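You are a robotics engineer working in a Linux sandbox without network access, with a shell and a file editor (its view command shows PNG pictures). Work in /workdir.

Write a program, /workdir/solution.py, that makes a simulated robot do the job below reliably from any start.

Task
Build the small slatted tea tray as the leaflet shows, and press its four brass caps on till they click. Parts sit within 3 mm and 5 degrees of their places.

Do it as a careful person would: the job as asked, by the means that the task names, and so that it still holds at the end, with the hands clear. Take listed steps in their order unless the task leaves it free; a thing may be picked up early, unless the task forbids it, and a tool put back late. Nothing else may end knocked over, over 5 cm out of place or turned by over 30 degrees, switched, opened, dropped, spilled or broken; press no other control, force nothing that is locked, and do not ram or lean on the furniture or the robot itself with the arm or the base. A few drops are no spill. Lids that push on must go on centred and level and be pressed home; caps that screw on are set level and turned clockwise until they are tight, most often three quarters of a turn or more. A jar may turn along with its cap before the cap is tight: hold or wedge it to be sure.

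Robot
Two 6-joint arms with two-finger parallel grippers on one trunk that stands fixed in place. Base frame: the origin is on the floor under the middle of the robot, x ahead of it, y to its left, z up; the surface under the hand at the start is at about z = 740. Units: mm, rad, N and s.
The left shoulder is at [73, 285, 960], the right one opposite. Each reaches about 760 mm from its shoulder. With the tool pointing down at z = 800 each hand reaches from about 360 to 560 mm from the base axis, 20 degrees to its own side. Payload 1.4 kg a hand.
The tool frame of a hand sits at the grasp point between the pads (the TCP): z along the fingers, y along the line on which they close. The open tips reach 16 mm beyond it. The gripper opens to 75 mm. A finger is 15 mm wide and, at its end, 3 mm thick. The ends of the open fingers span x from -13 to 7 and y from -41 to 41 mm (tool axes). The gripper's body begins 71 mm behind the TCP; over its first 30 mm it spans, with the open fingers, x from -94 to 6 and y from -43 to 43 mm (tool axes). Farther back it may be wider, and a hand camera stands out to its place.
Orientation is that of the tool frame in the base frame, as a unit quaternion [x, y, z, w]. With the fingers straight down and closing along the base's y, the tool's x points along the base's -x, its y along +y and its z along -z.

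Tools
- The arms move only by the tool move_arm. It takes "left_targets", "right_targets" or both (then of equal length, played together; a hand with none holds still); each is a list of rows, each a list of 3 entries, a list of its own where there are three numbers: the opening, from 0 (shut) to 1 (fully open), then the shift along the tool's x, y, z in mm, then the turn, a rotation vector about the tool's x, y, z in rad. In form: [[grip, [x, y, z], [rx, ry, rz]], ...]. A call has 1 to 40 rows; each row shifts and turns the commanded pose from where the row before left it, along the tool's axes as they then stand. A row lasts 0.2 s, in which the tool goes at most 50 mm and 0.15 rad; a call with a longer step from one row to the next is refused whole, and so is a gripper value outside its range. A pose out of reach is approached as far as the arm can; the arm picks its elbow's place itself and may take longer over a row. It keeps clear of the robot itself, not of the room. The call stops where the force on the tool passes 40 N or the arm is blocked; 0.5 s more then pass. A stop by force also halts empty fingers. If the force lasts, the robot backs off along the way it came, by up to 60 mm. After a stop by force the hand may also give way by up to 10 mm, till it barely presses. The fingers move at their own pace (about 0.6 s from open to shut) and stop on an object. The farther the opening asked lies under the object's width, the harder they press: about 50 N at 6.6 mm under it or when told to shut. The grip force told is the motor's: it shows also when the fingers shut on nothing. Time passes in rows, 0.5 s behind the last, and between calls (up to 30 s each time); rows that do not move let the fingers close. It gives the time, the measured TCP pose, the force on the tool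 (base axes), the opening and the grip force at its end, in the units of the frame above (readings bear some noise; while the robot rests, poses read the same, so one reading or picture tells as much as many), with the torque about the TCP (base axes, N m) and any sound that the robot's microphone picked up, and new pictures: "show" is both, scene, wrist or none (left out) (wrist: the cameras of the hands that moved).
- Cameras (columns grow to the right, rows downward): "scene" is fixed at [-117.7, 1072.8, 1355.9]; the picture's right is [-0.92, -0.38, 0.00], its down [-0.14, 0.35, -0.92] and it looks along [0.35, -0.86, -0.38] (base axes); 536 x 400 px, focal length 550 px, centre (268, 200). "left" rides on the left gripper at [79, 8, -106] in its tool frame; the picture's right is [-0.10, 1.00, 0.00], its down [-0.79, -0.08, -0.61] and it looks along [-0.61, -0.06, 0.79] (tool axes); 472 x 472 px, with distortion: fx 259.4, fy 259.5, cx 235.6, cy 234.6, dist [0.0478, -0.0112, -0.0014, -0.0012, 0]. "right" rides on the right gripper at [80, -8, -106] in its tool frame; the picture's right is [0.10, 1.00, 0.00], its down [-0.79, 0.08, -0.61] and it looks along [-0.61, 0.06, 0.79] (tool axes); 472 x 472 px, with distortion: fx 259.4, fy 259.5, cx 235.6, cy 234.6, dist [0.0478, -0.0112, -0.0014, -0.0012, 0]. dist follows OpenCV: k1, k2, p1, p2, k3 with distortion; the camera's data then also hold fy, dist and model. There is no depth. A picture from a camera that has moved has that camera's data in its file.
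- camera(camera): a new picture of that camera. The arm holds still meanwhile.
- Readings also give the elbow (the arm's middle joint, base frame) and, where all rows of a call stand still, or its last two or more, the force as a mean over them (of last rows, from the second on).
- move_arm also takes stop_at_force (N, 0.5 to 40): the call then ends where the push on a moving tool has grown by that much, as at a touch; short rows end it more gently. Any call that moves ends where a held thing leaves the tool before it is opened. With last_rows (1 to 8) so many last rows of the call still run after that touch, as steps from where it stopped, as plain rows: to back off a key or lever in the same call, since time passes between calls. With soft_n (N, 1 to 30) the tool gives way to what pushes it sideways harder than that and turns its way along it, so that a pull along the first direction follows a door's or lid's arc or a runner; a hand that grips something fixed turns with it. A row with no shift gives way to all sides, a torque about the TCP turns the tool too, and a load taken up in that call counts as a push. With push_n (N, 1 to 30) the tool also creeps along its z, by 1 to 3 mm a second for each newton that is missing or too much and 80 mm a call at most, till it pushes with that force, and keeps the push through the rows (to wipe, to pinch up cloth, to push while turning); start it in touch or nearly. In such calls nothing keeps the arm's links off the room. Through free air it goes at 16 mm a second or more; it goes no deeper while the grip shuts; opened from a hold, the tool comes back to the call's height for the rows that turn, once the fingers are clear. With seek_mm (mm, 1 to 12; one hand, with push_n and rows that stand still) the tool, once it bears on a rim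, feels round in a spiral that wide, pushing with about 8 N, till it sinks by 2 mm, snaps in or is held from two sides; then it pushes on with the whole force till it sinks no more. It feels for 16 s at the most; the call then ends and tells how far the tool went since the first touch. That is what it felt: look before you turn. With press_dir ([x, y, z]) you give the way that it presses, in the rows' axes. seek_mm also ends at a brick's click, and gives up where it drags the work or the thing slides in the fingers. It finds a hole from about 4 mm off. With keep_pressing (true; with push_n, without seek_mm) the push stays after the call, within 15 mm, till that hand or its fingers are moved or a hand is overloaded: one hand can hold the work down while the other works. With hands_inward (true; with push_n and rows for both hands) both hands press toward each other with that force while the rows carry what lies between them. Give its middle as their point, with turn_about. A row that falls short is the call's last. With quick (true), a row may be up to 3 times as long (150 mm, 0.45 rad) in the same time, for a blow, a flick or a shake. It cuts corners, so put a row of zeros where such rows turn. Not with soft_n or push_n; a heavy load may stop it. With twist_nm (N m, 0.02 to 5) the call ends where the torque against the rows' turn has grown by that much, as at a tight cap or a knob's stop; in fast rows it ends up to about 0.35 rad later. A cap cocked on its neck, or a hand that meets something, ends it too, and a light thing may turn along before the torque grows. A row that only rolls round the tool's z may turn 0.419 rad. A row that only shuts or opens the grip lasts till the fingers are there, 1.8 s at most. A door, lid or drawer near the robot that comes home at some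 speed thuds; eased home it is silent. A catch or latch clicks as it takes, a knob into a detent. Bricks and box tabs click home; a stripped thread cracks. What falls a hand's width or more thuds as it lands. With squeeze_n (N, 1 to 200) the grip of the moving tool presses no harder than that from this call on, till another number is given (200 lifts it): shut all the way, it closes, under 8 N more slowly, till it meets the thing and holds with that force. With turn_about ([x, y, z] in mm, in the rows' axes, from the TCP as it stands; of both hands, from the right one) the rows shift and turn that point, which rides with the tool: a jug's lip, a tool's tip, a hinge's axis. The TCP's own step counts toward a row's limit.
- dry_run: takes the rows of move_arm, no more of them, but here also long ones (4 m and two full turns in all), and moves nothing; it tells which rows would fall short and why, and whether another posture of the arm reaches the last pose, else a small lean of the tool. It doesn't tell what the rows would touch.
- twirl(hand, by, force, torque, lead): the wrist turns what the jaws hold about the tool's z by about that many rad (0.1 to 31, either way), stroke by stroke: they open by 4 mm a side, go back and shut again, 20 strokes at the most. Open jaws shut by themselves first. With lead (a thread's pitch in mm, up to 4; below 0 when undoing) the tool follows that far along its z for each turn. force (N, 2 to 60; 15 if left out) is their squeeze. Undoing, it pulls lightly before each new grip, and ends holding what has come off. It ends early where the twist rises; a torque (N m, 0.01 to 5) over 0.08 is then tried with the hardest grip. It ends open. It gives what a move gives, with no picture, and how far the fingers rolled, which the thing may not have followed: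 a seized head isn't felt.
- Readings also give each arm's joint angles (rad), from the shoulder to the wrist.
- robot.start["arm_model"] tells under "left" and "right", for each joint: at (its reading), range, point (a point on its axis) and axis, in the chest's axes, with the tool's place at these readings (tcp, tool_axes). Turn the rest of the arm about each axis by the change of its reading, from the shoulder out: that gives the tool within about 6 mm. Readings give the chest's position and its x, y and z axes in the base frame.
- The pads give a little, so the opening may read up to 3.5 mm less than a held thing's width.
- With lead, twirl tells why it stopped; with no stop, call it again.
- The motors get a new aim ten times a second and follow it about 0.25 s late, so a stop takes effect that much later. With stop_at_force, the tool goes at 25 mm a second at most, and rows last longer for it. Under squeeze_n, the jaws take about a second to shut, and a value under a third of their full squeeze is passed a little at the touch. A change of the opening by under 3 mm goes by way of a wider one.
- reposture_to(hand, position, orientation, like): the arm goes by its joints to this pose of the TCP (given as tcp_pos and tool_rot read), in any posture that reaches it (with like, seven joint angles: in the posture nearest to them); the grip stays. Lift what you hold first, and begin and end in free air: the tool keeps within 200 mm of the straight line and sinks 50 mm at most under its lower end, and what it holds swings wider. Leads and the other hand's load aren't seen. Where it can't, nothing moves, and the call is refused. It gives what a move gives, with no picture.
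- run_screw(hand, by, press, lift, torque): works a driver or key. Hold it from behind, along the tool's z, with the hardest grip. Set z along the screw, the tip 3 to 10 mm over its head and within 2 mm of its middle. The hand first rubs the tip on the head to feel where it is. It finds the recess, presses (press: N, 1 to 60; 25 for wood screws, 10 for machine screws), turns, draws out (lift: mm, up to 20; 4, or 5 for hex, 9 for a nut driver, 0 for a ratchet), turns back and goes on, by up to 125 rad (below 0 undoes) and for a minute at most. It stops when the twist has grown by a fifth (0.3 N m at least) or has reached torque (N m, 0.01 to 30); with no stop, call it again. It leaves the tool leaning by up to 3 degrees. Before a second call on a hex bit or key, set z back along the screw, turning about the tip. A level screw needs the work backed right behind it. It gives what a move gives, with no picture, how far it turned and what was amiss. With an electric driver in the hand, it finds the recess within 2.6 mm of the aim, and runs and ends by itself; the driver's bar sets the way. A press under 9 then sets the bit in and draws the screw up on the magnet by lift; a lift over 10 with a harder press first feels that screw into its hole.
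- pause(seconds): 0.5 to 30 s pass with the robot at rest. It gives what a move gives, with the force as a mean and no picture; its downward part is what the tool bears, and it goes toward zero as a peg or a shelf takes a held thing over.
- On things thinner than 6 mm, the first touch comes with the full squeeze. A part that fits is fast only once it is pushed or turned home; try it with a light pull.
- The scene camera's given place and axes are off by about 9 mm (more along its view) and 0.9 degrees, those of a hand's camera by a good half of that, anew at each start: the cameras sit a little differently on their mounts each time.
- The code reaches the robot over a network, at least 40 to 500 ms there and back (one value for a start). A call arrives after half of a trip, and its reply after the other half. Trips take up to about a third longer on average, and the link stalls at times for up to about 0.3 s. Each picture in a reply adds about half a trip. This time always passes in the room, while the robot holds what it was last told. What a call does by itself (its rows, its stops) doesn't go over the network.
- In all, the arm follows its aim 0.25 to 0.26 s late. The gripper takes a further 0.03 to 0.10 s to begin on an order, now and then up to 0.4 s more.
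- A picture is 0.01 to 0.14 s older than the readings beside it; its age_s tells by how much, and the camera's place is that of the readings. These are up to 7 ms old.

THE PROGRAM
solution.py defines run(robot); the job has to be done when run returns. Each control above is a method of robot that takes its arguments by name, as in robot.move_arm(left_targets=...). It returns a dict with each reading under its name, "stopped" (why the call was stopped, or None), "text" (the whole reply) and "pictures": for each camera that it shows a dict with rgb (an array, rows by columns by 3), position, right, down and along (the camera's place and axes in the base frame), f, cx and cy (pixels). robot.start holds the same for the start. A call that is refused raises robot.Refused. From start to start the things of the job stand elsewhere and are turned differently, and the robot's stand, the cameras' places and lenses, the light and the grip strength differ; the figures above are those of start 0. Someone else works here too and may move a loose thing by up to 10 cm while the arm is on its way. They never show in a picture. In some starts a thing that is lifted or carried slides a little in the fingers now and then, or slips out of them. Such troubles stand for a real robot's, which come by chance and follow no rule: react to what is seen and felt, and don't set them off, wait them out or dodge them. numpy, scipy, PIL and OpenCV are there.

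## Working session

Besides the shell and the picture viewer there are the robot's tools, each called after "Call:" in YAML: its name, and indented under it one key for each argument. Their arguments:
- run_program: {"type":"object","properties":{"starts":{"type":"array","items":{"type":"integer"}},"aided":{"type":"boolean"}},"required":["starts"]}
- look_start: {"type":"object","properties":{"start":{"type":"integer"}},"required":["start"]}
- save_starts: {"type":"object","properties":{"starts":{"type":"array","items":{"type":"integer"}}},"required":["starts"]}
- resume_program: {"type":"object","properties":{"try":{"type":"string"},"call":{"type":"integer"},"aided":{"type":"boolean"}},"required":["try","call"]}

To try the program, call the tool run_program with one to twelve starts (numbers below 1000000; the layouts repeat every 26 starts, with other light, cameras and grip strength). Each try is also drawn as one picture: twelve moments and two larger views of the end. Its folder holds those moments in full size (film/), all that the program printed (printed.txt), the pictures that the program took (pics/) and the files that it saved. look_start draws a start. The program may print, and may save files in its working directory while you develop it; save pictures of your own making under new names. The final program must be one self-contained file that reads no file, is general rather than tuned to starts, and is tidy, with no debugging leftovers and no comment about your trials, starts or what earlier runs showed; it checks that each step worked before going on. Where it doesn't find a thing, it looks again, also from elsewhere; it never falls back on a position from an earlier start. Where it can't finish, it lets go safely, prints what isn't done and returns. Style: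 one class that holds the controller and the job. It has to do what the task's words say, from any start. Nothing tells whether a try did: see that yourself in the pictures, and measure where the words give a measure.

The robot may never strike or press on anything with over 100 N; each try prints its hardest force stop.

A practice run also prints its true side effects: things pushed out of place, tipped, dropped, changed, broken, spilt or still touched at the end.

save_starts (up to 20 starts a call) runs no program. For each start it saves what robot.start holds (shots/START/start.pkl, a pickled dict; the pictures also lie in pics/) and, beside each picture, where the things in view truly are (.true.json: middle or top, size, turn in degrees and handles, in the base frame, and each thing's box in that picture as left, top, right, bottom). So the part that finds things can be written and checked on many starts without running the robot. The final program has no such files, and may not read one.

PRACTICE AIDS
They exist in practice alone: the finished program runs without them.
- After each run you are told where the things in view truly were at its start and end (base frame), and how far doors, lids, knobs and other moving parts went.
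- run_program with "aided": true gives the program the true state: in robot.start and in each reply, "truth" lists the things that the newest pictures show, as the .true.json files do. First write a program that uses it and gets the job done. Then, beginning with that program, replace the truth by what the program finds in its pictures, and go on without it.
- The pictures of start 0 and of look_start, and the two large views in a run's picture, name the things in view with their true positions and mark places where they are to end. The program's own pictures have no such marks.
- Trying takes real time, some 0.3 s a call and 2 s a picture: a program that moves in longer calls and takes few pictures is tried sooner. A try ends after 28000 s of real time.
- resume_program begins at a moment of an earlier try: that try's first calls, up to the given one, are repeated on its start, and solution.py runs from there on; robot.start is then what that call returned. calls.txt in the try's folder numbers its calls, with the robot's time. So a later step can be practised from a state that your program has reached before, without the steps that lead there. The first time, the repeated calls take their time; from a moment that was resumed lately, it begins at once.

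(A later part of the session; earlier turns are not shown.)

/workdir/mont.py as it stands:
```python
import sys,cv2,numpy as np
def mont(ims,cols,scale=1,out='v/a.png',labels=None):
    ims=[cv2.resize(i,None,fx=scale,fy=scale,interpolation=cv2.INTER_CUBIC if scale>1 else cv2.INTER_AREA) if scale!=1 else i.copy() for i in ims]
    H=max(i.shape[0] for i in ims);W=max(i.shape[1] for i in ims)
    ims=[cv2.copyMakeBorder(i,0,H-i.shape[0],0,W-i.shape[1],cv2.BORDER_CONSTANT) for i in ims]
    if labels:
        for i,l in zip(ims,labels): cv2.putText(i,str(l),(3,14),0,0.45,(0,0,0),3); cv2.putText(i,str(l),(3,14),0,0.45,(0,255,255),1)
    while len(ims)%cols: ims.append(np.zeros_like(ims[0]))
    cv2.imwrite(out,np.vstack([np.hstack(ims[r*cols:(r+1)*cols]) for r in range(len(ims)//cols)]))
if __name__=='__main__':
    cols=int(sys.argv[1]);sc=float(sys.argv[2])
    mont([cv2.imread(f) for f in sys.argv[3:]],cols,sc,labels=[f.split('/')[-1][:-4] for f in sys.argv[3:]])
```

Call:
run_program:
  starts: [7,17,5,20]
  aided: true

```text
start 7: the program ran to its end; ended at 1791 s after 610 calls; force stops 0; side effects: none; picture: runs/032_start7/film.png
truly, at the start (base frame, mm): tea tray frame middle [425.0, 9.0, 773.0], turned -94.0 degrees; small drip pan middle [506.0, -324.0, 759.0], turned -180.0 degrees; tray slat middle [166.0, 300.0, 747.0], turned -90.0 degrees; tray slat middle [271.0, 343.0, 755.0], turned 92.0 degrees; tray slat middle [301.0, 270.0, 755.0], turned -90.0 degrees; tray slat middle [344.0, 270.0, 755.0], turned -90.0 degrees; tray slat middle [387.0, 270.0, 755.0], turned -90.0 degrees; tray slat middle [430.0, 270.0, 755.0], turned -90.0 degrees; notched bearer middle [634.0, 281.0, 749.0], turned -26.0 degrees; end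 rail middle [267.0, -218.0, 754.0], turned -89.0 degrees; notched bearer middle [495.0, 241.0, 757.0], turned 113.0 degrees; end rail middle [237.0, 0.0, 746.0], turned -33.0 degrees; brass cap middle [296.0, -336.0, 755.0], turned -77.0 degrees; brass cap middle [201.0, -117.0, 747.0], turned -79.0 degrees; brass cap middle [262.0, -109.0, 747.0], turned 79.0 degrees; brass cap middle [313.0, -257.0, 755.0], turned 26.0 degrees
truly, at the end (base frame, mm): tea tray frame middle [425.0, 9.0, 773.0], turned -94.0 degrees; tray slat middle [415.0, 10.0, 779.0], turned 85.0 degrees; tray slat middle [436.0, 9.0, 779.0], turned -94.0 degrees; tray slat middle [394.0, 11.0, 779.0], turned -94.0 degrees; tray slat middle [373.0, 13.0, 779.0], turned -94.0 degrees; tray slat middle [457.0, 8.0, 779.0], turned 85.0 degrees; tray slat middle [478.0, 6.0, 779.0], turned 86.0 degrees; end rail middle [434.0, 116.0, 792.0], turned -4.0 degrees; notched bearer middle [430.0, 69.0, 772.0], turned 176.0 degrees; end rail middle [418.0, -97.0, 792.0], turned 176.0 degrees; brass cap middle [469.0, -101.0, 805.0], turned -142.0 degrees; brass cap middle [459.0, 194.0, 756.0], turned 123.0 degrees; brass cap middle [381.0, 120.0, 805.0], turned -151.0 degrees; brass cap middle [365.0, -93.0, 805.0], turned -54.0 degrees; checked towel middle [294.0, 650.0, 762.0], its own corners [[202.0, 749.0, 771.0], [202.0, 543.0, 774.0], [389.0, 556.0, 746.0], [400.0, 767.0, 746.0]], 36% lying open; pan board middle [360.0, -260.0, 744.0], turned -90.0 degrees
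Setback: the slat has left the fingers
Setback: the left arm stopped: stopped in row 1 (left hand): the held thing left the tool; the commanded pose is now the measured one
Setback: the fingers closed to 0.0 mm on the slat
Setback: the slat has been shifted too often
Setback: the cap is not where it was
Not done. Still to be set in: cap
filled pbbssssssrrccc- 1791.3 610 {'pan': 1, 'bearer': 2, 'slat': 6, 'rail': 3, 'cap': 8}

start 17: the program ran to its end; ended at 2050 s after 715 calls; force stops 0; side effects: none; picture: runs/032_start17/film.png
truly, at the start (base frame, mm): tea tray frame middle [597.0, 15.0, 773.0], turned -91.0 degrees; small drip pan middle [640.0, -260.0, 759.0], turned -90.0 degrees; tray slat middle [377.0, 105.0, 747.0], turned -92.0 degrees; tray slat middle [458.0, 270.0, 755.0], turned -90.0 degrees; tray slat middle [501.0, 270.0, 755.0], turned -90.0 degrees; tray slat middle [544.0, 270.0, 755.0], turned -90.0 degrees; tray slat middle [425.0, 81.0, 751.0], turned -87.0 degrees; tray slat middle [630.0, 270.0, 755.0], turned -90.0 degrees; notched bearer middle [721.0, 138.0, 755.0], turned 98.0 degrees; end rail middle [483.0, -275.0, 754.0], turned 27.0 degrees; notched bearer middle [786.0, 277.0, 753.0], turned -31.0 degrees; end rail middle [450.0, -455.0, 746.0], turned -166.0 degrees; brass cap middle [381.0, -169.0, 747.0], turned 103.0 degrees; brass cap middle [493.0, 33.0, 747.0], turned -18.0 degrees; brass cap middle [386.0, -60.0, 747.0], turned -150.0 degrees; brass cap middle [732.0, -95.0, 747.0], turned 8.0 degrees
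truly, at the end (base frame, mm): tea tray frame middle [447.0, 19.0, 773.0], turned -87.0 degrees; small drip pan middle [447.0, 18.0, 759.0], turned -87.0 degrees; tray slat middle [395.0, 17.0, 779.0], turned -87.0 degrees; tray slat middle [458.0, 21.0, 779.0], turned 93.0 degrees; tray slat middle [479.0, 21.0, 779.0], turned 93.0 degrees; tray slat middle [500.0, 22.0, 779.0], turned 93.0 degrees; tray slat middle [416.0, 17.0, 779.0], turned -87.0 degrees; tray slat middle [437.0, 19.0, 779.0], turned 93.0 degrees; notched bearer middle [444.0, 79.0, 772.0], turned -177.0 degrees; end rail middle [452.0, -87.0, 792.0], turned 3.0 degrees; notched bearer middle [450.0, -41.0, 772.0], turned 3.0 degrees; end rail middle [443.0, 127.0, 792.0], turned -177.0 degrees; brass cap middle [400.0, -90.0, 805.0], turned 44.0 degrees; brass cap middle [504.0, -85.0, 805.0], turned 37.0 degrees; brass cap middle [391.0, 124.0, 805.0], turned 151.0 degrees; brass cap middle [753.0, -101.0, 747.0], turned -173.0 degrees
Setback: the cap is not where it was
Setback: there is no spot for the bearer
Setback: there is no spot for the bearer
While putting down: there is no spot for the bearer
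Setback: the cap is not where it was
Setback: the fingers closed to 0.2 mm on the cap
Not done. Still to be set in: cap
filled pbbssssssrrccc- 2049.6 715 {'pan': 1, 'bearer': 2, 'slat': 6, 'rail': 2, 'cap': 6}

start 5: the program ran to its end; ended at 2201 s after 805 calls; force stops 0; side effects: none; picture: runs/032_start5/film.png
truly, at the start (base frame, mm): tea tray frame middle [392.0, 1.0, 773.0], turned 176.0 degrees; small drip pan middle [484.0, -387.0, 759.0], turned 61.0 degrees; tray slat middle [215.0, 220.0, 755.0], turned -90.0 degrees; tray slat middle [258.0, 220.0, 755.0], turned -90.0 degrees; tray slat middle [331.0, 250.0, 755.0], turned 87.0 degrees; tray slat middle [387.0, 220.0, 755.0], turned -90.0 degrees; tray slat middle [438.0, 292.0, 755.0], turned -87.0 degrees; notched bearer middle [479.0, 228.0, 757.0], turned 92.0 degrees; end rail middle [239.0, -509.0, 746.0], turned 160.0 degrees; notched bearer middle [525.0, 292.0, 757.0], turned -73.0 degrees; end rail middle [227.0, -370.0, 754.0], turned 179.0 degrees; brass cap middle [358.0, -212.0, 755.0], turned 55.0 degrees; brass cap middle [437.0, -110.0, 747.0], turned 77.0 degrees; brass cap middle [449.0, -170.0, 747.0], turned 115.0 degrees; brass cap middle [211.0, -143.0, 747.0], turned -108.0 degrees; slat board middle [365.0, 220.0, 744.0], turned -90.0 degrees
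truly, at the end (base frame, mm): tea tray frame middle [392.0, 3.0, 773.0], turned 176.0 degrees; tray slat middle [393.0, 14.0, 779.0], turned 176.0 degrees; tray slat middle [394.0, 36.0, 779.0], turned 176.0 degrees; tray slat middle [391.0, -6.0, 779.0], turned -4.0 degrees; tray slat middle [390.0, -27.0, 779.0], turned 176.0 degrees; tray slat middle [395.0, 56.0, 779.0], turned -4.0 degrees; tray slat middle [388.0, -48.0, 779.0], turned 176.0 degrees; notched bearer middle [452.0, 0.0, 772.0], turned -94.0 degrees; end rail middle [285.0, 11.0, 792.0], turned -94.0 degrees; notched bearer middle [332.0, 8.0, 772.0], turned -94.0 degrees; end rail middle [498.0, -4.0, 792.0], turned -94.0 degrees; brass cap middle [281.0, -41.0, 805.0], turned -174.0 degrees; brass cap middle [495.0, -56.0, 805.0], turned 35.0 degrees; brass cap middle [289.0, 63.0, 805.0], turned -52.0 degrees; pan board middle [360.0, -310.0, 744.0], turned -90.0 degrees; bamboo washing basket middle [400.0, 600.0, 777.0], turned -90.0 degrees
Setback: the slat has left the fingers
Setback: the right arm stopped: stopped in row 2 (right hand): the held thing left the tool; the commanded pose is now the measured one
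Setback: the rail is not where it was
Setback: the right arm stopped: stopped in row 14 (right hand): the held thing left the tool; the commanded pose is now the measured one
The tray is built.
filled pbbssssssrrcccc 2200.7 805 {'pan': 1, 'bearer': 3, 'slat': 6, 'rail': 2, 'cap': 21}

start 20: the program ran to its end; ended at 1457 s after 482 calls; force stops 0; side effects: none; picture: runs/032_start20/film.png
truly, at the start (base frame, mm): tea tray frame middle [508.0, 49.0, 773.0], turned -104.0 degrees; small drip pan middle [540.0, -210.0, 759.0], turned -90.0 degrees; tray slat middle [272.0, 362.0, 747.0], turned 96.0 degrees; tray slat middle [358.0, 320.0, 755.0], turned -90.0 degrees; tray slat middle [316.0, 254.0, 755.0], turned 91.0 degrees; tray slat middle [444.0, 320.0, 755.0], turned -90.0 degrees; tray slat middle [734.0, 388.0, 747.0], turned -67.0 degrees; tray slat middle [530.0, 320.0, 755.0], turned -90.0 degrees; notched bearer middle [573.0, 320.0, 757.0], turned -90.0 degrees; end rail middle [281.0, -131.0, 746.0], turned 87.0 degrees; notched bearer middle [479.0, 390.0, 757.0], turned 93.0 degrees; end rail middle [346.0, -348.0, 752.0], turned -125.0 degrees; brass cap middle [267.0, -316.0, 747.0], turned 106.0 degrees; brass cap middle [324.0, 124.0, 747.0], turned 20.0 degrees; brass cap middle [325.0, 78.0, 747.0], turned -89.0 degrees; brass cap middle [279.0, -239.0, 747.0], turned -167.0 degrees
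truly, at the end (base frame, mm): tea tray frame middle [447.0, 42.0, 773.0], turned -102.0 degrees; small drip pan middle [446.0, 42.0, 759.0], turned -102.0 degrees; tray slat middle [458.0, 40.0, 779.0], turned 77.0 degrees; tray slat middle [479.0, 36.0, 779.0], turned 78.0 degrees; tray slat middle [418.0, 49.0, 779.0], turned 78.0 degrees; tray slat middle [397.0, 54.0, 779.0], turned 78.0 degrees; tray slat middle [438.0, 44.0, 779.0], turned -102.0 degrees; tray slat middle [500.0, 31.0, 779.0], turned 78.0 degrees; notched bearer middle [435.0, -17.0, 772.0], turned 168.0 degrees; end rail middle [470.0, 146.0, 792.0], turned 168.0 degrees; notched bearer middle [461.0, 100.0, 772.0], turned -12.0 degrees; end rail middle [424.0, -62.0, 792.0], turned 168.0 degrees; brass cap middle [521.0, 135.0, 805.0], turned 93.0 degrees; brass cap middle [419.0, 158.0, 805.0], turned 97.0 degrees; brass cap middle [374.0, -51.0, 805.0], turned 64.0 degrees; brass cap middle [475.0, -74.0, 805.0], turned 75.0 degrees
Setback: the bearer has been moved
The tray is built.
filled pbbssssssrrcccc 1457.0 482 {'pan': 1, 'bearer': 2, 'slat': 6, 'rail': 2, 'cap': 4}
```

```bash
cd /workdir; grep -n "RAKE\|raked\|Setback\|   at \|STOP\|PUT DOWN\|GRASP\|picked False\|inserted False" runs/032_start7/log.txt | cut -c1-170 | tail -45
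```

```text
162:[163 518s]    at check_grip:1544 < observe_held:1531 < pick:1735 < fetch:2000 < fill_seats:2026 < build:2038
163:[164 518s] STOP move_arm stopped in row 1 (left hand): the held thing left the tool; the commanded pose is now the measured one
166:[166 520s] PRINT Setback: the left arm stopped: stopped in row 1 (left hand): the held thing left the tool; the commanded pose is now the measured one
167:[166 520s]    at play:1221 < rise:1327 < empty_hands:1819 < build:2035
171:[186 592s] GRASP slat left cost 0.4 direct True at [345.  272.5 746.1] tool [25.  -0.  21.3] lean 0.0 side 0.0
209:[207 660s] GRASP slat left cost 0.0 direct True at [386.9 267.7 747.5] tool [-25.9   0.   21.7] lean -6.0 side 0.0
247:[228 720s] GRASP slat left cost 0.9 direct True at [301.5 272.1 746.6] tool [25.  -1.2 21. ] lean 0.0 side -8.0
285:[250 781s] GRASP slat left cost 2.3 direct True at [268.4 346.  747.6] tool [-25.   -2.2  20.3] lean 0.0 side 16.0
323:[272 844s] RAKE slat left [166.2 301.7 737.9] to [181.2 301.7 737.9] tool z [ 0.  -0.8 -0.6]
327:[277 860s]   raked [169.  300.9 741.4] 
328:[277 860s] RAKE slat left [169.  300.9 741.4] to [181.  300.9 741.4] tool z [ 0.  -0.8 -0.6]
332:[282 871s]   raked [181.3 302.5 745.2] | err [-0.6  1.5  5.2]
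333:[282 871s] GRASP slat left cost 10.6 direct True at [181.3 302.5 745.2] tool [29.5 -4.2 20.3] lean -26.0 side -28.0
336:[291 892s] PRINT Setback: the fingers closed to 0.0 mm on the slat
337:[291 892s]    at grasp:1724 < pick:1734 < fetch:2000 < fill_seats:2026 < build:2038
341:[311 966s] RAKE slat left [160.8 299.3 739.8] to [175.8 300.2 739.8] tool z [ 0.  -0.8 -0.6]
345:[318 994s]   raked [163.5 299.7 742.2] | err [-4.4  1.8  2.2]
346:[318 994s] RAKE slat left [163.5 299.7 742.2] to [175.5 300.4 742.2] tool z [ 0.  -0.8 -0.6]
350:[322 1004s]   raked [164.3 299.3 741.6] 
351:[322 1004s] RAKE slat left [164.3 299.3 741.6] to [176.3 299.9 741.6] tool z [ 0.  -0.8 -0.6]
355:[326 1014s]   raked [167.7 298.8 741.5] | err [-5.2 -0.2  1.5]
356:[326 1014s] RAKE slat left [167.7 298.8 741.5] to [176.7 299.3 741.5] tool z [ 0.  -0.8 -0.6]
360:[331 1025s]   raked [168.1 299.7 741.3] | err [-4.9  0.7  1.3]
361:[331 1025s] RAKE slat left [168.1 299.7 741.3] to [177.1 300.1 741.3] tool z [ 0.  -0.8 -0.6]
365:[335 1034s]   raked [169.  299.5 741.1] 
366:[335 1034s] PRINT Setback: the slat has been shifted too often
367:[335 1034s]    at fetch:1995 < fill_seats:2026 < build:2038
371:[355 1107s] GRASP slat left cost 20.9 direct True at [173.4 300.5 739.2] tool [-77.8  -4.3  20.5] lean -16.0 side 28.0
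409:[378 1181s] GRASP rail left cost 1.0 direct True at [ 265.1 -220.   747.2] tool [ 3.7 -0.  18.1] lean -24.0 side 0.0
447:[400 1246s] GRASP rail right cost 2.6 direct True at [235.6   1.3 739.3] tool [-23.7  -1.   18.7] lean -24.0 side 8.0
489:[434 1355s] GRASP cap left cost 0.0 direct True at [ 260.8 -109.   740.5] tool [ 0.   0.  19.1] lean 0.0 side 0.0
494:[445 1386s]   picked False tips 0.8
495:[445 1386s] PUT DOWN cap
498:[450 1395s] GRASP cap left cost 0.0 direct True at [271.2 -99.2 740.2] tool [ 0.   0.  19.1] lean 0.0 side 0.0
517:[477 1466s] GRASP cap right cost 0.1 direct True at [ 310.2 -258.4  749.5] tool [ 0.   0.  19.1] lean 0.0 side 0.0
536:[500 1528s] GRASP cap right cost 0.2 direct True at [ 292.6 -337.3  750. ] tool [ 0.9 -0.2 18.5] lean 6.0 side 0.0
555:[522 1588s] GRASP cap left cost 1.7 direct True at [ 197.9 -117.5  741.6] tool [ 3.5  0.9 18.6] lean 24.0 side 0.0
560:[533 1617s]   picked False tips 16.0
561:[533 1617s] PUT DOWN cap
564:[539 1631s] GRASP cap left cost 0.0 direct True at [274.5  81.1 740.5] tool [ 0.   0.  19.1] lean 0.0 side 0.0
588:[600 1764s]   inserted False
589:[600 1764s] PUT DOWN cap
592:[605 1778s] GRASP cap left cost 0.0 direct True at [456.5 192.8 747.7] tool [ 0.   0.  19.1] lean 0.0 side 0.0
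595:[608 1783s] PRINT Setback: the cap is not where it was
596:[608 1783s]    at observe_loose:1518 < grasp:1716 < pick:1734 < fetch:2000 < fill_seats:2026 < build:2038
```

```bash
cd /workdir && sed -n '158,161p;323,376p' runs/032_start7/log.txt | cut -c1-190
```

```text
[155 504s]   v87 loose slat mer 0.97 sup 0.95 s0 n 123 moved [ 0.1 -0.9 -0.4] [-0.7 -0.   0.2] sd [0.6 0.2 1.3] | err [-0.7  1.7 -0.4] 
[158 509s]   v88 loose slat mer 0.99 sup 0.98 s0 n 106 moved [ 0.2 -0.1 -1.2] [ 0.2 -0.1  0. ] sd [0.5 0.2 1.1] | err [-0.6  1.8 -1.6] 
[162 516s]   closed 13.1 hold [-0.7 -0.1  0.9] [-0.4  0.  -0. ]
[163 518s] PRINT Setback: the slat has left the fingers
[272 844s] RAKE slat left [166.2 301.7 737.9] to [181.2 301.7 737.9] tool z [ 0.  -0.8 -0.6]
[273 850s]   v148 loose slat mer 1.00 sup 1.00 s0 n 84 moved [-0.5  6.2  2.7] [0.7 0.  0.2] sd [0.6 1.  1.3] | err [-5.5  1.1  0.8] 
[276 855s]   v149 loose slat mer 1.00 sup 0.99 s0 n 58 moved [-0.  -0.6  0.3] [ 0.3  0.  -0. ] sd [0.7 0.7 1. ] | err [-4.8  1.1  1.1] 
[277 860s]   v150 loose slat mer 0.93 sup 0.89 s0 n 94 moved [-0.3 12.2  0.4] [ 0.3 -0.  -0.3] sd [0.6 1.2 1.4]  
[277 860s]   raked [169.  300.9 741.4] 
[277 860s] RAKE slat left [169.  300.9 741.4] to [181.  300.9 741.4] tool z [ 0.  -0.8 -0.6]
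[278 862s]   v151 loose slat mer 0.99 sup 0.99 s0 n 101 moved [ 0.4  1.  -1.7] [-0.4  0.   0.6] sd [0.6 1.1 1.3]  
[281 867s]   v152 loose slat mer 0.99 sup 0.98 s0 n 61 moved [-0.  -0.7 -0. ] [-0.1  0.  -0. ] sd [0.6 0.8 0.9]  
[282 871s]   v153 loose slat mer 1.00 sup 1.00 s0 n 82 moved [ 1.2 -0.4  5.4] [ 0.1 -0.  -0.7] sd [0.6 1.  1.3] | err [-0.6  1.5  5.2] 
[282 871s]   raked [181.3 302.5 745.2] | err [-0.6  1.5  5.2]
[282 871s] GRASP slat left cost 10.6 direct True at [181.3 302.5 745.2] tool [29.5 -4.2 20.3] lean -26.0 side -28.0
[283 879s]   v154 loose slat mer 0.99 sup 0.99 s0 n 93 moved [-1.7  3.4  0.9] [ 0.2 -0.   0.6] sd [3.  0.6 1. ] | err [-4.  -0.2  0.9] 
[286 884s]   v155 loose slat mer 0.97 sup 0.96 s0 n 98 moved [ 0.3 -0.5  0.5] [ 0.2 -0.  -0.2] sd [1.1 0.3 0.6] | err [-3.5  0.1  1.4] 
[291 892s] PRINT Setback: the fingers closed to 0.0 mm on the slat
[291 892s]    at grasp:1724 < pick:1734 < fetch:2000 < fill_seats:2026 < build:2038
[292 894s] LOOK ROUND
[311 966s] STOCK rail[266, -220, 747]:1.06 rail[236, 1, 739]:1.03 cap[313, -258, 744]:0.93 cap[294, -338, 744]:0.91 cap[260, -113, 741]:0.90 slat[161, 299, 740]:0.77 cap[199, -121, 741]:0.77
[311 966s] frame [425.8   9.9 739.1] 86.1
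[311 966s] RAKE slat left [160.8 299.3 739.8] to [175.8 300.2 739.8] tool z [ 0.  -0.8 -0.6]
[313 983s]   v174 loose slat mer 1.00 sup 1.00 s0 n 85 moved [0.2 4.5 0.4] [-0.5  0.   0.2] sd [0.6 1.1 1.3] | err [-5.6  1.2  0.3] 
[317 990s]   v175 loose slat mer 0.99 sup 0.98 s0 n 62 moved [-0.  -0.3  0.3] [-0.2  0.   0. ] sd [0.7 0.8 0.9] | err [-5.3  1.2  0.6] 
[318 994s]   v176 loose slat mer 0.97 sup 0.95 s0 n 78 moved [ 0.1 12.3  1.6] [ 0.6 -0.  -0.6] sd [5.  1.1 1.3] | err [-4.4  1.8  2.2] 
[318 994s]   raked [163.5 299.7 742.2] | err [-4.4  1.8  2.2]
[318 994s] RAKE slat left [163.5 299.7 742.2] to [175.5 300.4 742.2] tool z [ 0.  -0.8 -0.6]
[319 997s]   v177 loose slat mer 0.99 sup 0.98 s0 n 103 moved [-0.5  0.9 -1.4] [ 0.5 -0.   0.2] sd [0.6 1.  1.3] | err [-5.3  1.2  0.8] 
[321 1000s]   v178 loose slat mer 0.96 sup 0.95 s0 n 60 moved [ 0.  -0.4 -0.5] [-0.5  0.   0. ] sd [0.6 0.7 0.9] | err [-5.   1.2  0.3] 
[322 1004s]   v179 loose slat mer 0.96 sup 0.94 s0 n 80 moved [ 0.  11.2  1.3] [ 0.6 -0.  -0.3] sd [5.  1.1 1.3]  
[322 1004s]   raked [164.3 299.3 741.6] 
[322 1004s] RAKE slat left [164.3 299.3 741.6] to [176.3 299.9 741.6] tool z [ 0.  -0.8 -0.6]
[323 1006s]   v180 loose slat mer 0.97 sup 0.96 s0 n 92 moved [-0.2  0.6 -1.1] [ 0.5 -0.   0.4] sd [0.6 1.  1.3]  
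[325 1010s]   v181 loose slat mer 0.97 sup 0.95 s0 n 61 moved [-0.  -0.5  0.1] [0.3 0.  0. ] sd [0.6 0.7 1. ]  
[326 1014s]   v182 loose slat mer 0.96 sup 0.95 s0 n 91 moved [-0.5  8.7  0.9] [ 0.6 -0.  -0.6] sd [0.6 1.1 1.4] | err [-5.2 -0.2  1.5] 
[326 1014s]   raked [167.7 298.8 741.5] | err [-5.2 -0.2  1.5]
[326 1014s] RAKE slat left [167.7 298.8 741.5] to [176.7 299.3 741.5] tool z [ 0.  -0.8 -0.6]
[327 1016s]   v183 loose slat mer 0.97 sup 0.96 s0 n 102 moved [ 0.7  0.7 -0.9] [ 0.8 -0.   0.5] sd [0.6 1.  1.4] | err [-5.9  0.5  0.6] 
[330 1021s]   v184 loose slat mer 0.98 sup 0.97 s0 n 60 moved [-0.  -0.6 -0.1] [0.2 0.  0. ] sd [0.6 0.7 1. ] | err [-5.3  0.6  0.5] 
[331 1025s]   v185 loose slat mer 0.94 sup 0.91 s0 n 79 moved [0.1 8.5 0.8] [ 0.2 -0.  -0.5] sd [5.  1.1 1.3] | err [-4.9  0.7  1.3] 
[331 1025s]   raked [168.1 299.7 741.3] | err [-4.9  0.7  1.3]
[331 1025s] RAKE slat left [168.1 299.7 741.3] to [177.1 300.1 741.3] tool z [ 0.  -0.8 -0.6]
[332 1028s]   v186 loose slat mer 0.95 sup 0.93 s0 n 85 moved [ 0.   0.4 -0.9] [-0.2 -0.   0.3] sd [5.  1.  1.3] | err [-5.3  0.7  0.4] 
[334 1031s]   v187 loose slat mer 0.95 sup 0.93 s0 n 61 moved [ 0.  -0.4 -0. ] [-0.1  0.   0.1] sd [5.  0.8 1. ] | err [-4.9  0.7  0.4] 
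[335 1034s]   v188 loose slat mer 0.96 sup 0.94 s0 n 82 moved [-0.2  8.1  0.7] [-0.1 -0.  -0.4] sd [0.6 1.1 1.3]  
[335 1034s]   raked [169.  299.5 741.1] 
[335 1034s] PRINT Setback: the slat has been shifted too often
[335 1034s]    at fetch:1995 < fill_seats:2026 < build:2038
[336 1037s] LOOK ROUND
[355 1107s] STOCK slat[173, 300, 739]:1.07 rail[265, -220, 747]:1.05 rail[236, 1, 739]:1.04 cap[295, -339, 744]:0.94 cap[314, -258, 744]:0.93 cap[199, -120, 742]:0.79 cap[259, -113, 742]:0.7
[355 1107s] frame [426.1  10.  739.1] 86.1
[355 1107s] GRASP slat left cost 20.9 direct True at [173.4 300.5 739.2] tool [-77.8  -4.3  20.5] lean -16.0 side 28.0
[357 1124s]   v207 loose slat mer 0.99 sup 0.99 s0 n 104 moved [2.  3.5 1.2] [ 0.2 -0.  -0.1] sd [1.3 0.5 1.2]  
[359 1127s]   v208 loose slat mer 0.91 sup 0.96 s0 n 100 moved [-0.3 -0.5  0.1] [ 0.  -0.   0.1] sd [1.  0.3 0.7]  
[362 1132s]   closed 13.4 hold [-1.2  4.6  1. ] [26.6 -0.7 -8.8]
[363 1134s]   v209 held slat mer 0.87 sup 0.81 s0 n 43 moved [-0.7 -2.7  1.4] [-3.3 -0.9 -1.3] sd [1.3 0.4 1.6] | err [-2.   1.1  4.1] 
[363 1134s]   picked True tips 6.5
```

```bash
cd /workdir && sed -n '484,497p;555,596p' runs/032_start7/log.txt | cut -c1-190
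```

```text
[430 1332s]   v237 review rail mer 0.88 sup 0.82 s0 n 116 moved [ 0.2 -0.1  0.1] [-0.5  0.4  0.1] sd [0.2 0.3 0.4] | err [-0.8 -1.3  1.3] 
[430 1332s] MARK rail [-107.    0.   46.] True
[430 1332s]   REVIEW rail [-107.    0.   46.] True True
[430 1332s]   inserted True
[434 1355s] IDENTIFY cap [ 260.8 -109.   740.5] 0.0 | err [-1.1  0.   0.5]
[434 1355s] GRASP cap left cost 0.0 direct True at [ 260.8 -109.   740.5] tool [ 0.   0.  19.1] lean 0.0 side 0.0
[436 1370s]   v242 loose cap mer 0.95 sup 0.92 s0 n 18 moved [ 0.3 -2.  -0. ] [-0. -0. -0.] sd [0.3 0.9 2.1] | err [-0.9 -2.  -0. ] 
[439 1375s]   v243 loose cap mer 0.95 sup 0.92 s0 n 20 moved [-0.   0.   0.4] [-0. -0. -0.] sd [0.2 0.8 1.5] | err [-0.9 -2.   0.3] 
[444 1384s]   closed 14.4 hold [ 0.1 -0.5  2.5] [  0.4  -0.2 -90. ]
[445 1386s]   v244 held cap mer 0.98 sup 1.00 s0 n 8 moved [ 0.  -0.1  1.5] [-0. -0.  0.] sd [0.8 0.3 1.2] | err [-1.  -0.9  2.9] 
[445 1386s]   picked False tips 0.8
[445 1386s] PUT DOWN cap
[446 1388s]   v245 held cap mer 1.00 sup 1.00 s0 n 8 moved [ 0.1 -0.   0. ] [-0. -0.  0.] sd [0.3 0.2 0.2] | err [-1.4 -1.6  0.9] 
[450 1395s]   v246 loose cap mer 0.93 sup 0.90 s0 n 19 moved [-1.5 -0.4  0.2] [-0.  0.  0.] sd [1.  0.3 1.9] | err [-1.8 -1.2  0.2] 
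[522 1588s] GRASP cap left cost 1.7 direct True at [ 197.9 -117.5  741.6] tool [ 3.5  0.9 18.6] lean 24.0 side 0.0
[524 1601s]   v277 loose cap mer 0.67 sup 0.50 s0 n 16 moved [ 1.  -0.2 -0.2] [-0. -0.  0.] sd [0.6 0.5 2.4] | err [-2.1 -0.7 -0.2] 
[526 1604s]   v278 loose cap mer 0.85 sup 0.77 s2 n 17 moved [  4.8   0.6 -14.2] [ 0.6 -2.8  0. ] sd [0.7 0.5 4.7] | err [  2.3  -0.2 -14.5] 
[532 1615s]   closed 14.8 hold [  0.5  -2.3 -13.9] [-6.7  5.9 13.4]
[533 1617s]   v279 held cap mer 0.92 sup 0.88 s0 n 8 moved [ 0.1 -0.   1.6] [-0.   0.7 -0. ] sd [0.4 0.5 3.9] | err [ -1.4  -0.1 -10.8] 
[533 1617s]   picked False tips 16.0
[533 1617s] PUT DOWN cap
[534 1622s]   v280 held cap mer 0.83 sup 0.75 s0 n 8 moved [ 0.4  0.  -0.1] [ 0. -0. -0.] sd [0.3 0.2 0.3] | err [ -1.5  -0.9 -12.5] 
[539 1631s]   v281 loose cap mer 0.66 sup 0.49 s0 n 16 moved [-11.8   5.3   0.5] [-0.1 -0.   0. ] sd [0.5 0.5 2.4] | err [-1.5  0.1 -0.5] 
[539 1631s] GRASP cap left cost 0.0 direct True at [274.5  81.1 740.5] tool [ 0.   0.  19.1] lean 0.0 side 0.0
[540 1634s]   v282 loose cap mer 0.83 sup 0.75 s0 n 18 moved [ 2.5 -0.4 -0.2] [ 0. -0. -0.] sd [1.1 0.4 2.2] | err [-2.  -2.4 -1.2] 
[542 1637s]   v283 loose cap mer 0.75 sup 0.62 s0 n 20 moved [0.1 0.1 0.2] [ 0.  0. -0.] sd [1.  0.3 1.8] | err [-1.9 -2.4 -1. ] 
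[547 1646s]   closed 16.7 hold [1.2 0.  1. ] [ 0.2  0.2 -0. ]
[548 1648s]   v284 held cap mer 0.93 sup 0.89 s0 n 9 moved [ 0.2 -0.   0.3] [-0. -0.  0.] sd [1.  0.4 1.5] | err [-1.7 -2.3  0.5] 
[548 1648s]   picked True tips 3.5
[548 1648s] INSERT cap [107. -52.  58.] q [-0.32, 0.93, 1.09, 1.12, -0.02, 1.3]
[549 1654s]   v285 held cap mer 0.83 sup 0.89 s0 n 9 moved [0.1 0.  0. ] [ 0. -0. -0.] sd [0.3 0.2 0.2] | err [ 1.7  2.8 -0.3] 
[549 1654s]   v285 frame frame mer 0.86 sup 0.79 s0 n 303 moved [ 3.1  1.6 -1.7] [ 0.1 -0.2  0.5] sd [0.2 0.1 0.3] | err [0.1 1.7 0.3] 
[552 1659s]   v286 frame frame mer 0.87 sup 0.80 s0 n 295 moved [0.3 0.9 0.3] [-0.1 -0.2 -0.1] sd [0.1 0.1 0.3] | err [-0.7  2.   0.6] 
[556 1672s]   enter cap #0 shift [-0.  -1.8] depth 1.5 F [ 4. -2.  6.]
[559 1677s]   press False
[562 1681s]   v287 frame frame mer 0.87 sup 0.81 s0 n 304 moved [-0.2 -0.9 -0.5] [ 0. -0.  0.] sd [0.1 0.1 0.2] | err [0.1 1.7 0.2] 
[566 1693s]   enter cap #1 shift [ 3.2 -2.5] depth 1.0 F [-2.  2.  5.]
[569 1699s]   press False
[572 1703s]   v288 frame frame mer 0.87 sup 0.81 s0 n 303 moved [-0.2  0.1 -0.1] [ 0.  -0.1  0.1] sd [0.1 0.1 0.2] | err [0.  1.5 0.1] 
[575 1713s]   enter cap #2 shift [-4.6 -1.3] depth 1.6 F [ 0. -0.  5.]
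[579 1720s]   press False
[582 1724s]   v289 frame frame mer 0.84 sup 0.77 s0 n 302 moved [-0.   0.4 -0.1] [-0.1 -0.  -0.1] sd [0.1 0.1 0.2] | err [-0.4  1.5  0. ] 
[586 1737s]   enter cap #3 shift [-0.6  0.8] depth 1.1 F [-0.  0.  4.]
[590 1744s]   press False
[593 1748s]   v290 frame frame mer 0.86 sup 0.79 s0 n 303 moved [ 0.1 -0.5 -0.1] [ 0. -0. -0.] sd [0.1 0.1 0.2] | err [ 0.1  1.5 -0. ] 
[595 1756s]   enter cap #4 shift [-1.1 -5.8] depth 2.6 F [ 4. -2.  5.]
[599 1763s]   press False
[600 1764s]   inserted False
[600 1764s] PUT DOWN cap
[601 1771s]   v291 held cap mer 0.83 sup 0.78 s0 n 9 moved [0.1 0.  0. ] [ 0. -0. -0.] sd [0.3 0.2 0.2] | err [-2.7 -1.2 -0.4] 
[605 1778s]   v292 loose cap mer 0.79 sup 0.69 s0 n 19 moved [ 0.2  0.3 -0.3] [ 0. -0. -0.] sd [1.1 0.4 2.1] | err [-2.5 -1.2 -1.3] 
[605 1778s] GRASP cap left cost 0.0 direct True at [456.5 192.8 747.7] tool [ 0.   0.  19.1] lean 0.0 side 0.0
[606 1780s]   v293 loose cap mer 0.71 sup 0.62 s0 n 18 moved [-0.5  0.5 -0.4] [ 0. -0.  0.] sd [1.  0.5 2.3] | err [-1.8 -1.  -1.4] 
[608 1783s]   v294 loose cap mer 0.62 sup 0.51 s0 n 20 moved [0. 0. 0.] [0. 0. 0.] sd [1.  0.5 2.3] | err [-1.8 -1.  -1.4] BAD
[608 1783s] PRINT Setback: the cap is not where it was
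[608 1783s]    at observe_loose:1518 < grasp:1716 < pick:1734 < fetch:2000 < fill_seats:2026 < build:2038
```

```bash
cd /workdir && python3 mont.py 3 0.6 runs/032_start7/v277.jpg runs/032_start7/v278.jpg runs/032_start7/v279.jpg runs/032_start7/v149.jpg runs/032_start7/v155.jpg runs/032_start7/v208.jpg; grep -n "RAKE\|raked\|Setback\|   at \|STOP\|PUT DOWN\|GRASP\|DRAG\|picked False\|inserted False" runs/032_start17/log.txt | cut -c1-150 | grep -v "GRASP slat.*True\|GRASP rail"
```

```text
4:[54 187s] GRASP cap left cost 3.5 direct False at [387.1 -58.8 740.6] tool [ 0.   0.  19.1] lean 0.0 side 0.0
9:[64 209s]   picked False tips 1.9
10:[64 209s] PUT DOWN cap
13:[70 222s] GRASP slat left cost 3.5 direct False at [425.9  85.6 744.4] tool [25.  -0.  21.3] lean 0.0 side 0.0
19:[79 242s] PUT DOWN slat
23:[88 276s] GRASP cap left cost 3.8 direct False at [494.1  34.  740.1] tool [-1.3 -1.3 17.7] lean 12.0 side 0.0
28:[99 304s]   picked False tips 17.6
29:[99 304s] PUT DOWN cap
32:[104 314s] PRINT Setback: the cap is not where it was
33:[104 314s]    at observe_loose:1518 < put_down:1766 < fetch:2006 < bring_frame_near:2012 < build:2037
37:[124 378s] GRASP slat right cost 4.1 direct False at [376.6 106.8 738.5] tool [-25.9   0.   21.7] lean -6.0 side 0.0
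43:[134 412s] PUT DOWN slat
46:[139 423s] DRAG to [430.6  22.4 739.8] 96.0
47:[139 423s] GRASP frame right cost 0.0 direct None at [599.   17.8 739.8] tool [-33.7  70.   45.1] lean -24.0 side 0.0
52:[152 455s] GRASP pan right cost 1.7 direct True at [ 640.5 -260.7  747.5] tool [ 0.   3.7 23.1] lean -24.0 side 0.0
112:[188 571s] GRASP bearer left cost 9.7 direct True at [725.1 142.  747.3] tool [25.5  3.6 20. ] lean -25.0 side 32.0
117:[199 595s]   picked False tips 2.4
118:[199 595s] PUT DOWN bearer
119:[199 595s] PRINT Setback: there is no spot for the bearer
120:[199 595s]    at put_down:1756 < fetch:2006 < fill_seats:2026 < build:2038
121:[200 597s] PUT DOWN bearer
128:[230 712s] GRASP bearer left cost 0.2 direct True at [577.  284.7 748. ] tool [ 0.9 -0.  19.7] lean -6.0 side 0.0
167:[259 801s] GRASP bearer left cost 12.2 direct False at [788.5 282.2 744.4] tool [66.  1. 18.] lean -40.0 side 16.0
172:[268 819s]   picked False tips 3.6
173:[268 819s] PUT DOWN bearer
174:[268 819s] PRINT Setback: there is no spot for the bearer
175:[268 819s]    at put_down:1756 < fetch:2006 < fill_seats:2026 < build:2038
176:[269 821s] PUT DOWN bearer
182:[296 924s] GRASP bearer left cost 9.7 direct True at [780.1 287.7 745.3] tool [48.   1.4 18.5] lean -39.0 side 20.0
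188:[309 951s] PUT DOWN bearer
191:[314 963s] GRASP bearer right cost 0.2 direct True at [ 499.7 -183.6  752.4] tool [ 1.9 -0.  20. ] lean -12.0 side 0.0
555:[550 1611s] GRASP cap left cost 0.0 direct True at [361.8 277.9 742.2] tool [ 0.   0.  19.1] lean 0.0 side 0.0
583:[605 1737s] GRASP cap right cost 0.0 direct True at [ 384.1 -167.4  739.6] tool [ 0.   0.  19.1] lean 0.0 side 0.0
602:[630 1802s] GRASP fallen cap left cost 1.9 direct True at [358.7 385.4 742.2] tool [ 7.3  0.  16.2] lean 36.0 side 0.0
608:[637 1819s] PUT DOWN cap
612:[648 1859s] GRASP cap right cost 0.0 direct True at [ 463.9 -184.2  748.9] tool [ 0.   0.  19.1] lean 0.0 side 0.0
631:[673 1920s] GRASP cap right cost 11.7 direct True at [733.9 -93.8 740.5] tool [-6.6 -1.5 19.6] lean -38.0 side 24.0
634:[677 1931s] PRINT Setback: the cap is not where it was
635:[677 1931s]    at observe_loose:1518 < grasp:1716 < pick:1734 < fetch:2000 < fill_seats:2026 < build:2038
640:[701 2015s] GRASP cap right cost 12.8 direct True at [734.1 -92.8 741.9] tool [-6.6 -1.5 19.6] lean -38.0 side 24.0
643:[713 2043s] PRINT Setback: the fingers closed to 0.2 mm on the cap
644:[713 2043s]    at grasp:1724 < pick:1734 < fetch:2000 < fill_seats:2026 < build:2038
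```

View /workdir/v/a.png

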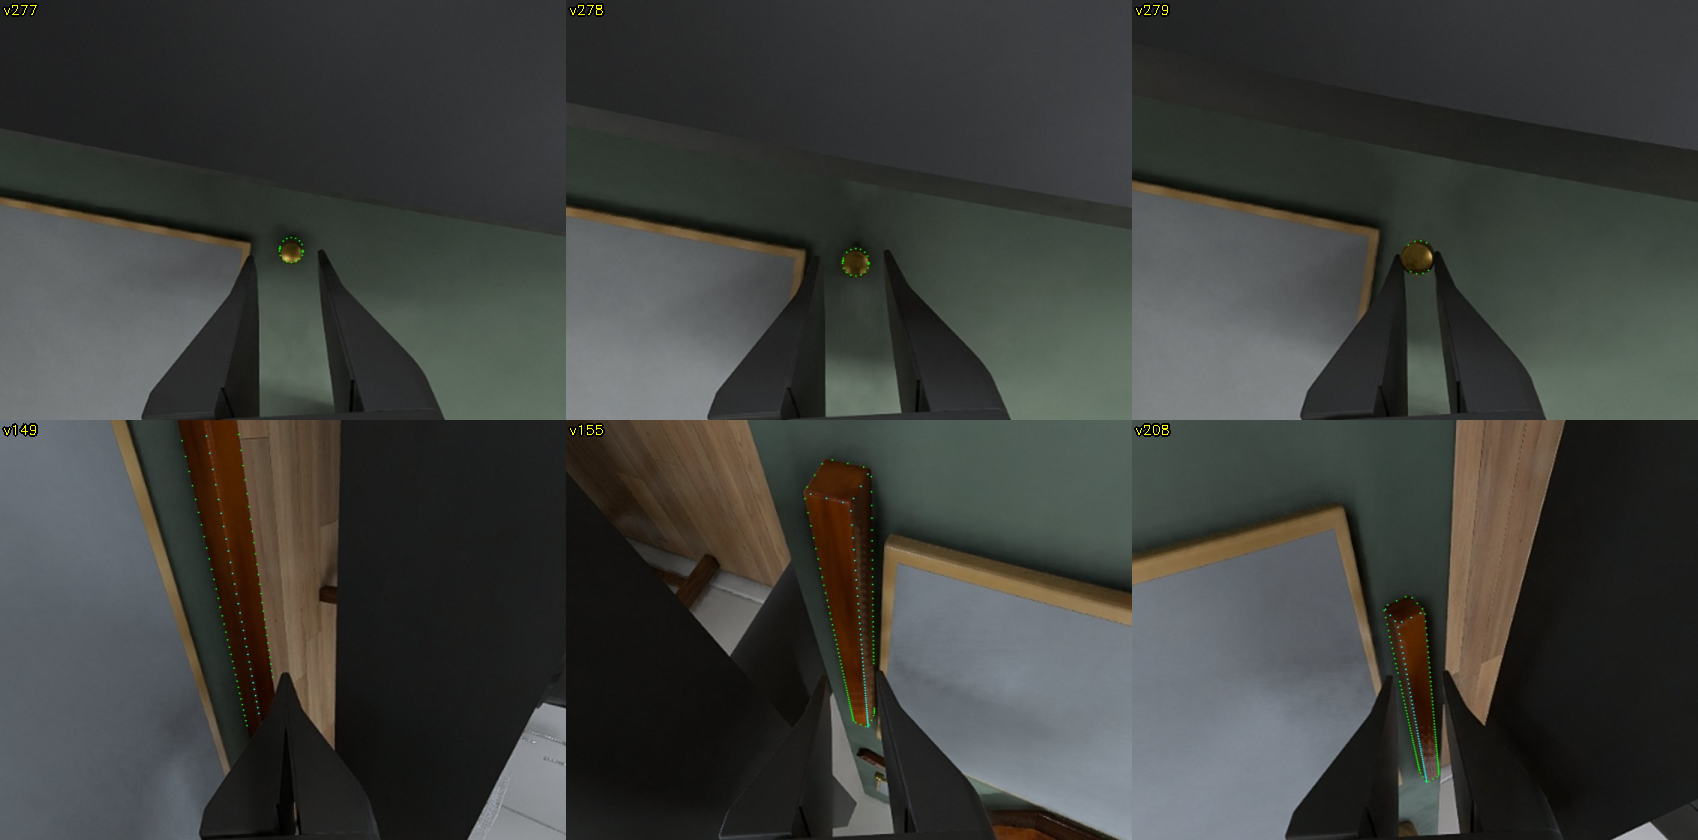

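```bash
cd /workdir && sed -n '23,33p;112,126p;167,190p' runs/032_start17/log.txt | cut -c1-190
```

```text
[88 276s] GRASP cap left cost 3.8 direct False at [494.1  34.  740.1] tool [-1.3 -1.3 17.7] lean 12.0 side 0.0
[89 287s]   v57 loose cap mer 0.96 sup 0.94 s2 n 15 moved [ -4.7  -5.2 -16.9] [-3.9  4.6  0. ] sd [0.7 0.6 5.8] | err [ -3.   -3.8 -16.9] 
[92 292s]   v58 loose cap mer 0.93 sup 0.90 s0 n 17 moved [0.4 0.4 1.1] [-1.2 -1.   0. ] sd [0.5 0.4 3.2] | err [ -2.6  -3.1 -15.9] 
[98 302s]   closed 14.3 hold [  8.8   4.  -11.4] [  35.5    2.4 -130.3]
[99 304s]   v59 held cap mer 0.87 sup 0.80 s0 n 10 moved [ 0.3 -0.2 -0.5] [-0.1 -0.8 -0. ] sd [0.5 0.4 3.1] | err [ -2.5  -3.8 -12.7] 
[99 304s]   picked False tips 17.6
[99 304s] PUT DOWN cap
[100 308s]   v60 held cap mer 0.80 sup 0.70 s0 n 10 moved [ 0. -0. -0.] [-0. -0.  0.] sd [0.3 0.2 0.3] | err [ -1.1  -1.9 -15.2] 
[104 314s]   v61 loose cap mer 0.18 sup 0.26 s0 n 17 moved [0. 0. 0.] [0. 0. 0.] sd [0.3 0.2 0.3] | err [  2.5 -43.2  -1. ] BAD
[104 314s] PRINT Setback: the cap is not where it was
[104 314s]    at observe_loose:1518 < put_down:1766 < fetch:2006 < bring_frame_near:2012 < build:2037
[188 571s] GRASP bearer left cost 9.7 direct True at [725.1 142.  747.3] tool [25.5  3.6 20. ] lean -25.0 side 32.0
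[189 578s]   v106 loose bearer mer 0.98 sup 0.97 s0 n 131 moved [0.2 1.5 0.4] [-0.6  0.   1.2] sd [1.1 0.4 0.8] | err [2.6 3.1 0.9] 
[192 583s]   v107 loose bearer mer 0.96 sup 0.95 s0 n 112 moved [ 0.3 -0.1  0.4] [-0.2  0.  -0. ] sd [0.8 0.3 0.5] | err [2.6 3.4 1.3] 
[198 594s]   closed 9.0 hold [4.2 1.7 2.4] [ 26.9  -5.2 -17.3]
[199 595s]   v108 held bearer mer 0.98 sup 0.96 s1 n 64 moved [-1.8  0.6  4.1] [ 0.8  8.2 -1. ] sd [1.3 0.3 0.7] | err [3.3 3.  4.3] 
[199 595s]   picked False tips 2.4
[199 595s] PUT DOWN bearer
[199 595s] PRINT Setback: there is no spot for the bearer
[199 595s]    at put_down:1756 < fetch:2006 < fill_seats:2026 < build:2038
[200 597s] PUT DOWN bearer
[201 600s]   v109 held bearer mer 0.98 sup 0.97 s0 n 63 moved [ 0. -0. -0.] [-0.  0.  0.] sd [0.3 0.2 0.2] | err [0.6 2.4 1.5] 
[205 606s]   v110 loose bearer mer 0.98 sup 0.97 s0 n 143 moved [ 0.7 -1.   2.2] [ 0.1 -0.   0.5] sd [1.1 0.2 0.9] | err [0.8 2.8 2.2] 
[206 608s] LOOK ROUND
[225 672s] STOCK slat[631, 274, 748]:1.07 slat[545, 274, 748]:1.05 slat[474, -401, 738]:1.04 slat[502, 274, 749]:1.01 slat[454, 424, 738]:1.00 slat[459, 274, 749]:0.97 cap[733, -92, 742]:0.9
[225 672s] frame [446.   19.6 739. ] 94.5
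[259 801s] GRASP bearer left cost 12.2 direct False at [788.5 282.2 744.4] tool [66.  1. 18.] lean -40.0 side 16.0
[260 806s]   v147 loose bearer mer 0.95 sup 0.92 s2 n 91 moved [0.5 1.5 6.2] [ 1.4 -3.4  0.8] sd [2.1 0.3 0.8] | err [1.8 4.1 2.2] 
[262 809s]   v148 loose bearer mer 0.94 sup 0.92 s0 n 84 moved [0.5 0.1 0.2] [ 0.1 -0.2 -0. ] sd [1.4 0.2 0.4] | err [1.4 4.3 2.5] 
[267 818s]   closed 9.4 hold [3.3 0.3 0.5] [ 11.5  -3.7 -11.1]
[268 819s]   v149 held bearer mer 0.92 sup 1.00 s1 n 21 moved [  1.4  -0.6 -10.5] [-0.4 -8.5  0.3] sd [2.3 2.  0.2] | err [ 3.1  7.4 -5.4] 
[268 819s]   picked False tips 3.6
[268 819s] PUT DOWN bearer
[268 819s] PRINT Setback: there is no spot for the bearer
[268 819s]    at put_down:1756 < fetch:2006 < fill_seats:2026 < build:2038
[269 821s] PUT DOWN bearer
[269 821s] PRINT While putting down: there is no spot for the bearer
[272 827s] LOOK ROUND
[291 890s] STOCK slat[631, 274, 747]:1.07 slat[474, -401, 738]:1.04 slat[545, 275, 747]:1.02 slat[502, 274, 748]:1.01 slat[452, 424, 740]:1.00 slat[459, 274, 748]:0.98 cap[733, -92, 742]:0.9
[291 890s] frame [446.9  18.9 739.7] 94.6
[296 924s] IDENTIFY bearer [780.1 287.7 745.3] 148.0 | err [2.4 5.6 0.3]
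[296 924s] GRASP bearer left cost 9.7 direct True at [780.1 287.7 745.3] tool [48.   1.4 18.5] lean -39.0 side 20.0
[297 929s]   v172 loose bearer mer 0.97 sup 0.95 s0 n 108 moved [-0.3  1.9  2. ] [ 1.  -0.   0.8] sd [1.4 0.3 0.7] | err [2.1 3.7 1.1] 
[302 938s]   v173 loose bearer mer 0.94 sup 0.91 s0 n 94 moved [ 0.5 -0.2  0.7] [ 0.3 -0.  -0. ] sd [1.  0.2 0.4] | err [1.8 4.1 1.9] 
[308 949s]   closed 9.2 hold [ 5.  -0.3  2.3] [ 14.4  -3.7 -13.8]
[309 951s]   v174 held bearer mer 0.90 sup 0.85 s0 n 27 moved [ 0.2  0.2 -0.6] [ 0.1 -0.4 -0.1] sd [1.4 0.6 0.4] | err [2.8 3.8 2.3] 
[309 951s]   picked True tips 0.4
[309 951s] PUT DOWN bearer
[310 957s]   v175 held bearer mer 0.91 sup 0.87 s0 n 28 moved [ 0.  0. -0.] [-0. -0.  0.] sd [0.3 0.2 0.2] | err [3.3 0.4 1.7] 
[314 963s]   v176 loose bearer mer 0.97 sup 0.95 s0 n 108 moved [-2.4  2.4  4.4] [0.4 0.  0.2] sd [1.5 0.2 0.6] | err [2.7 0.4 4.4] 
```

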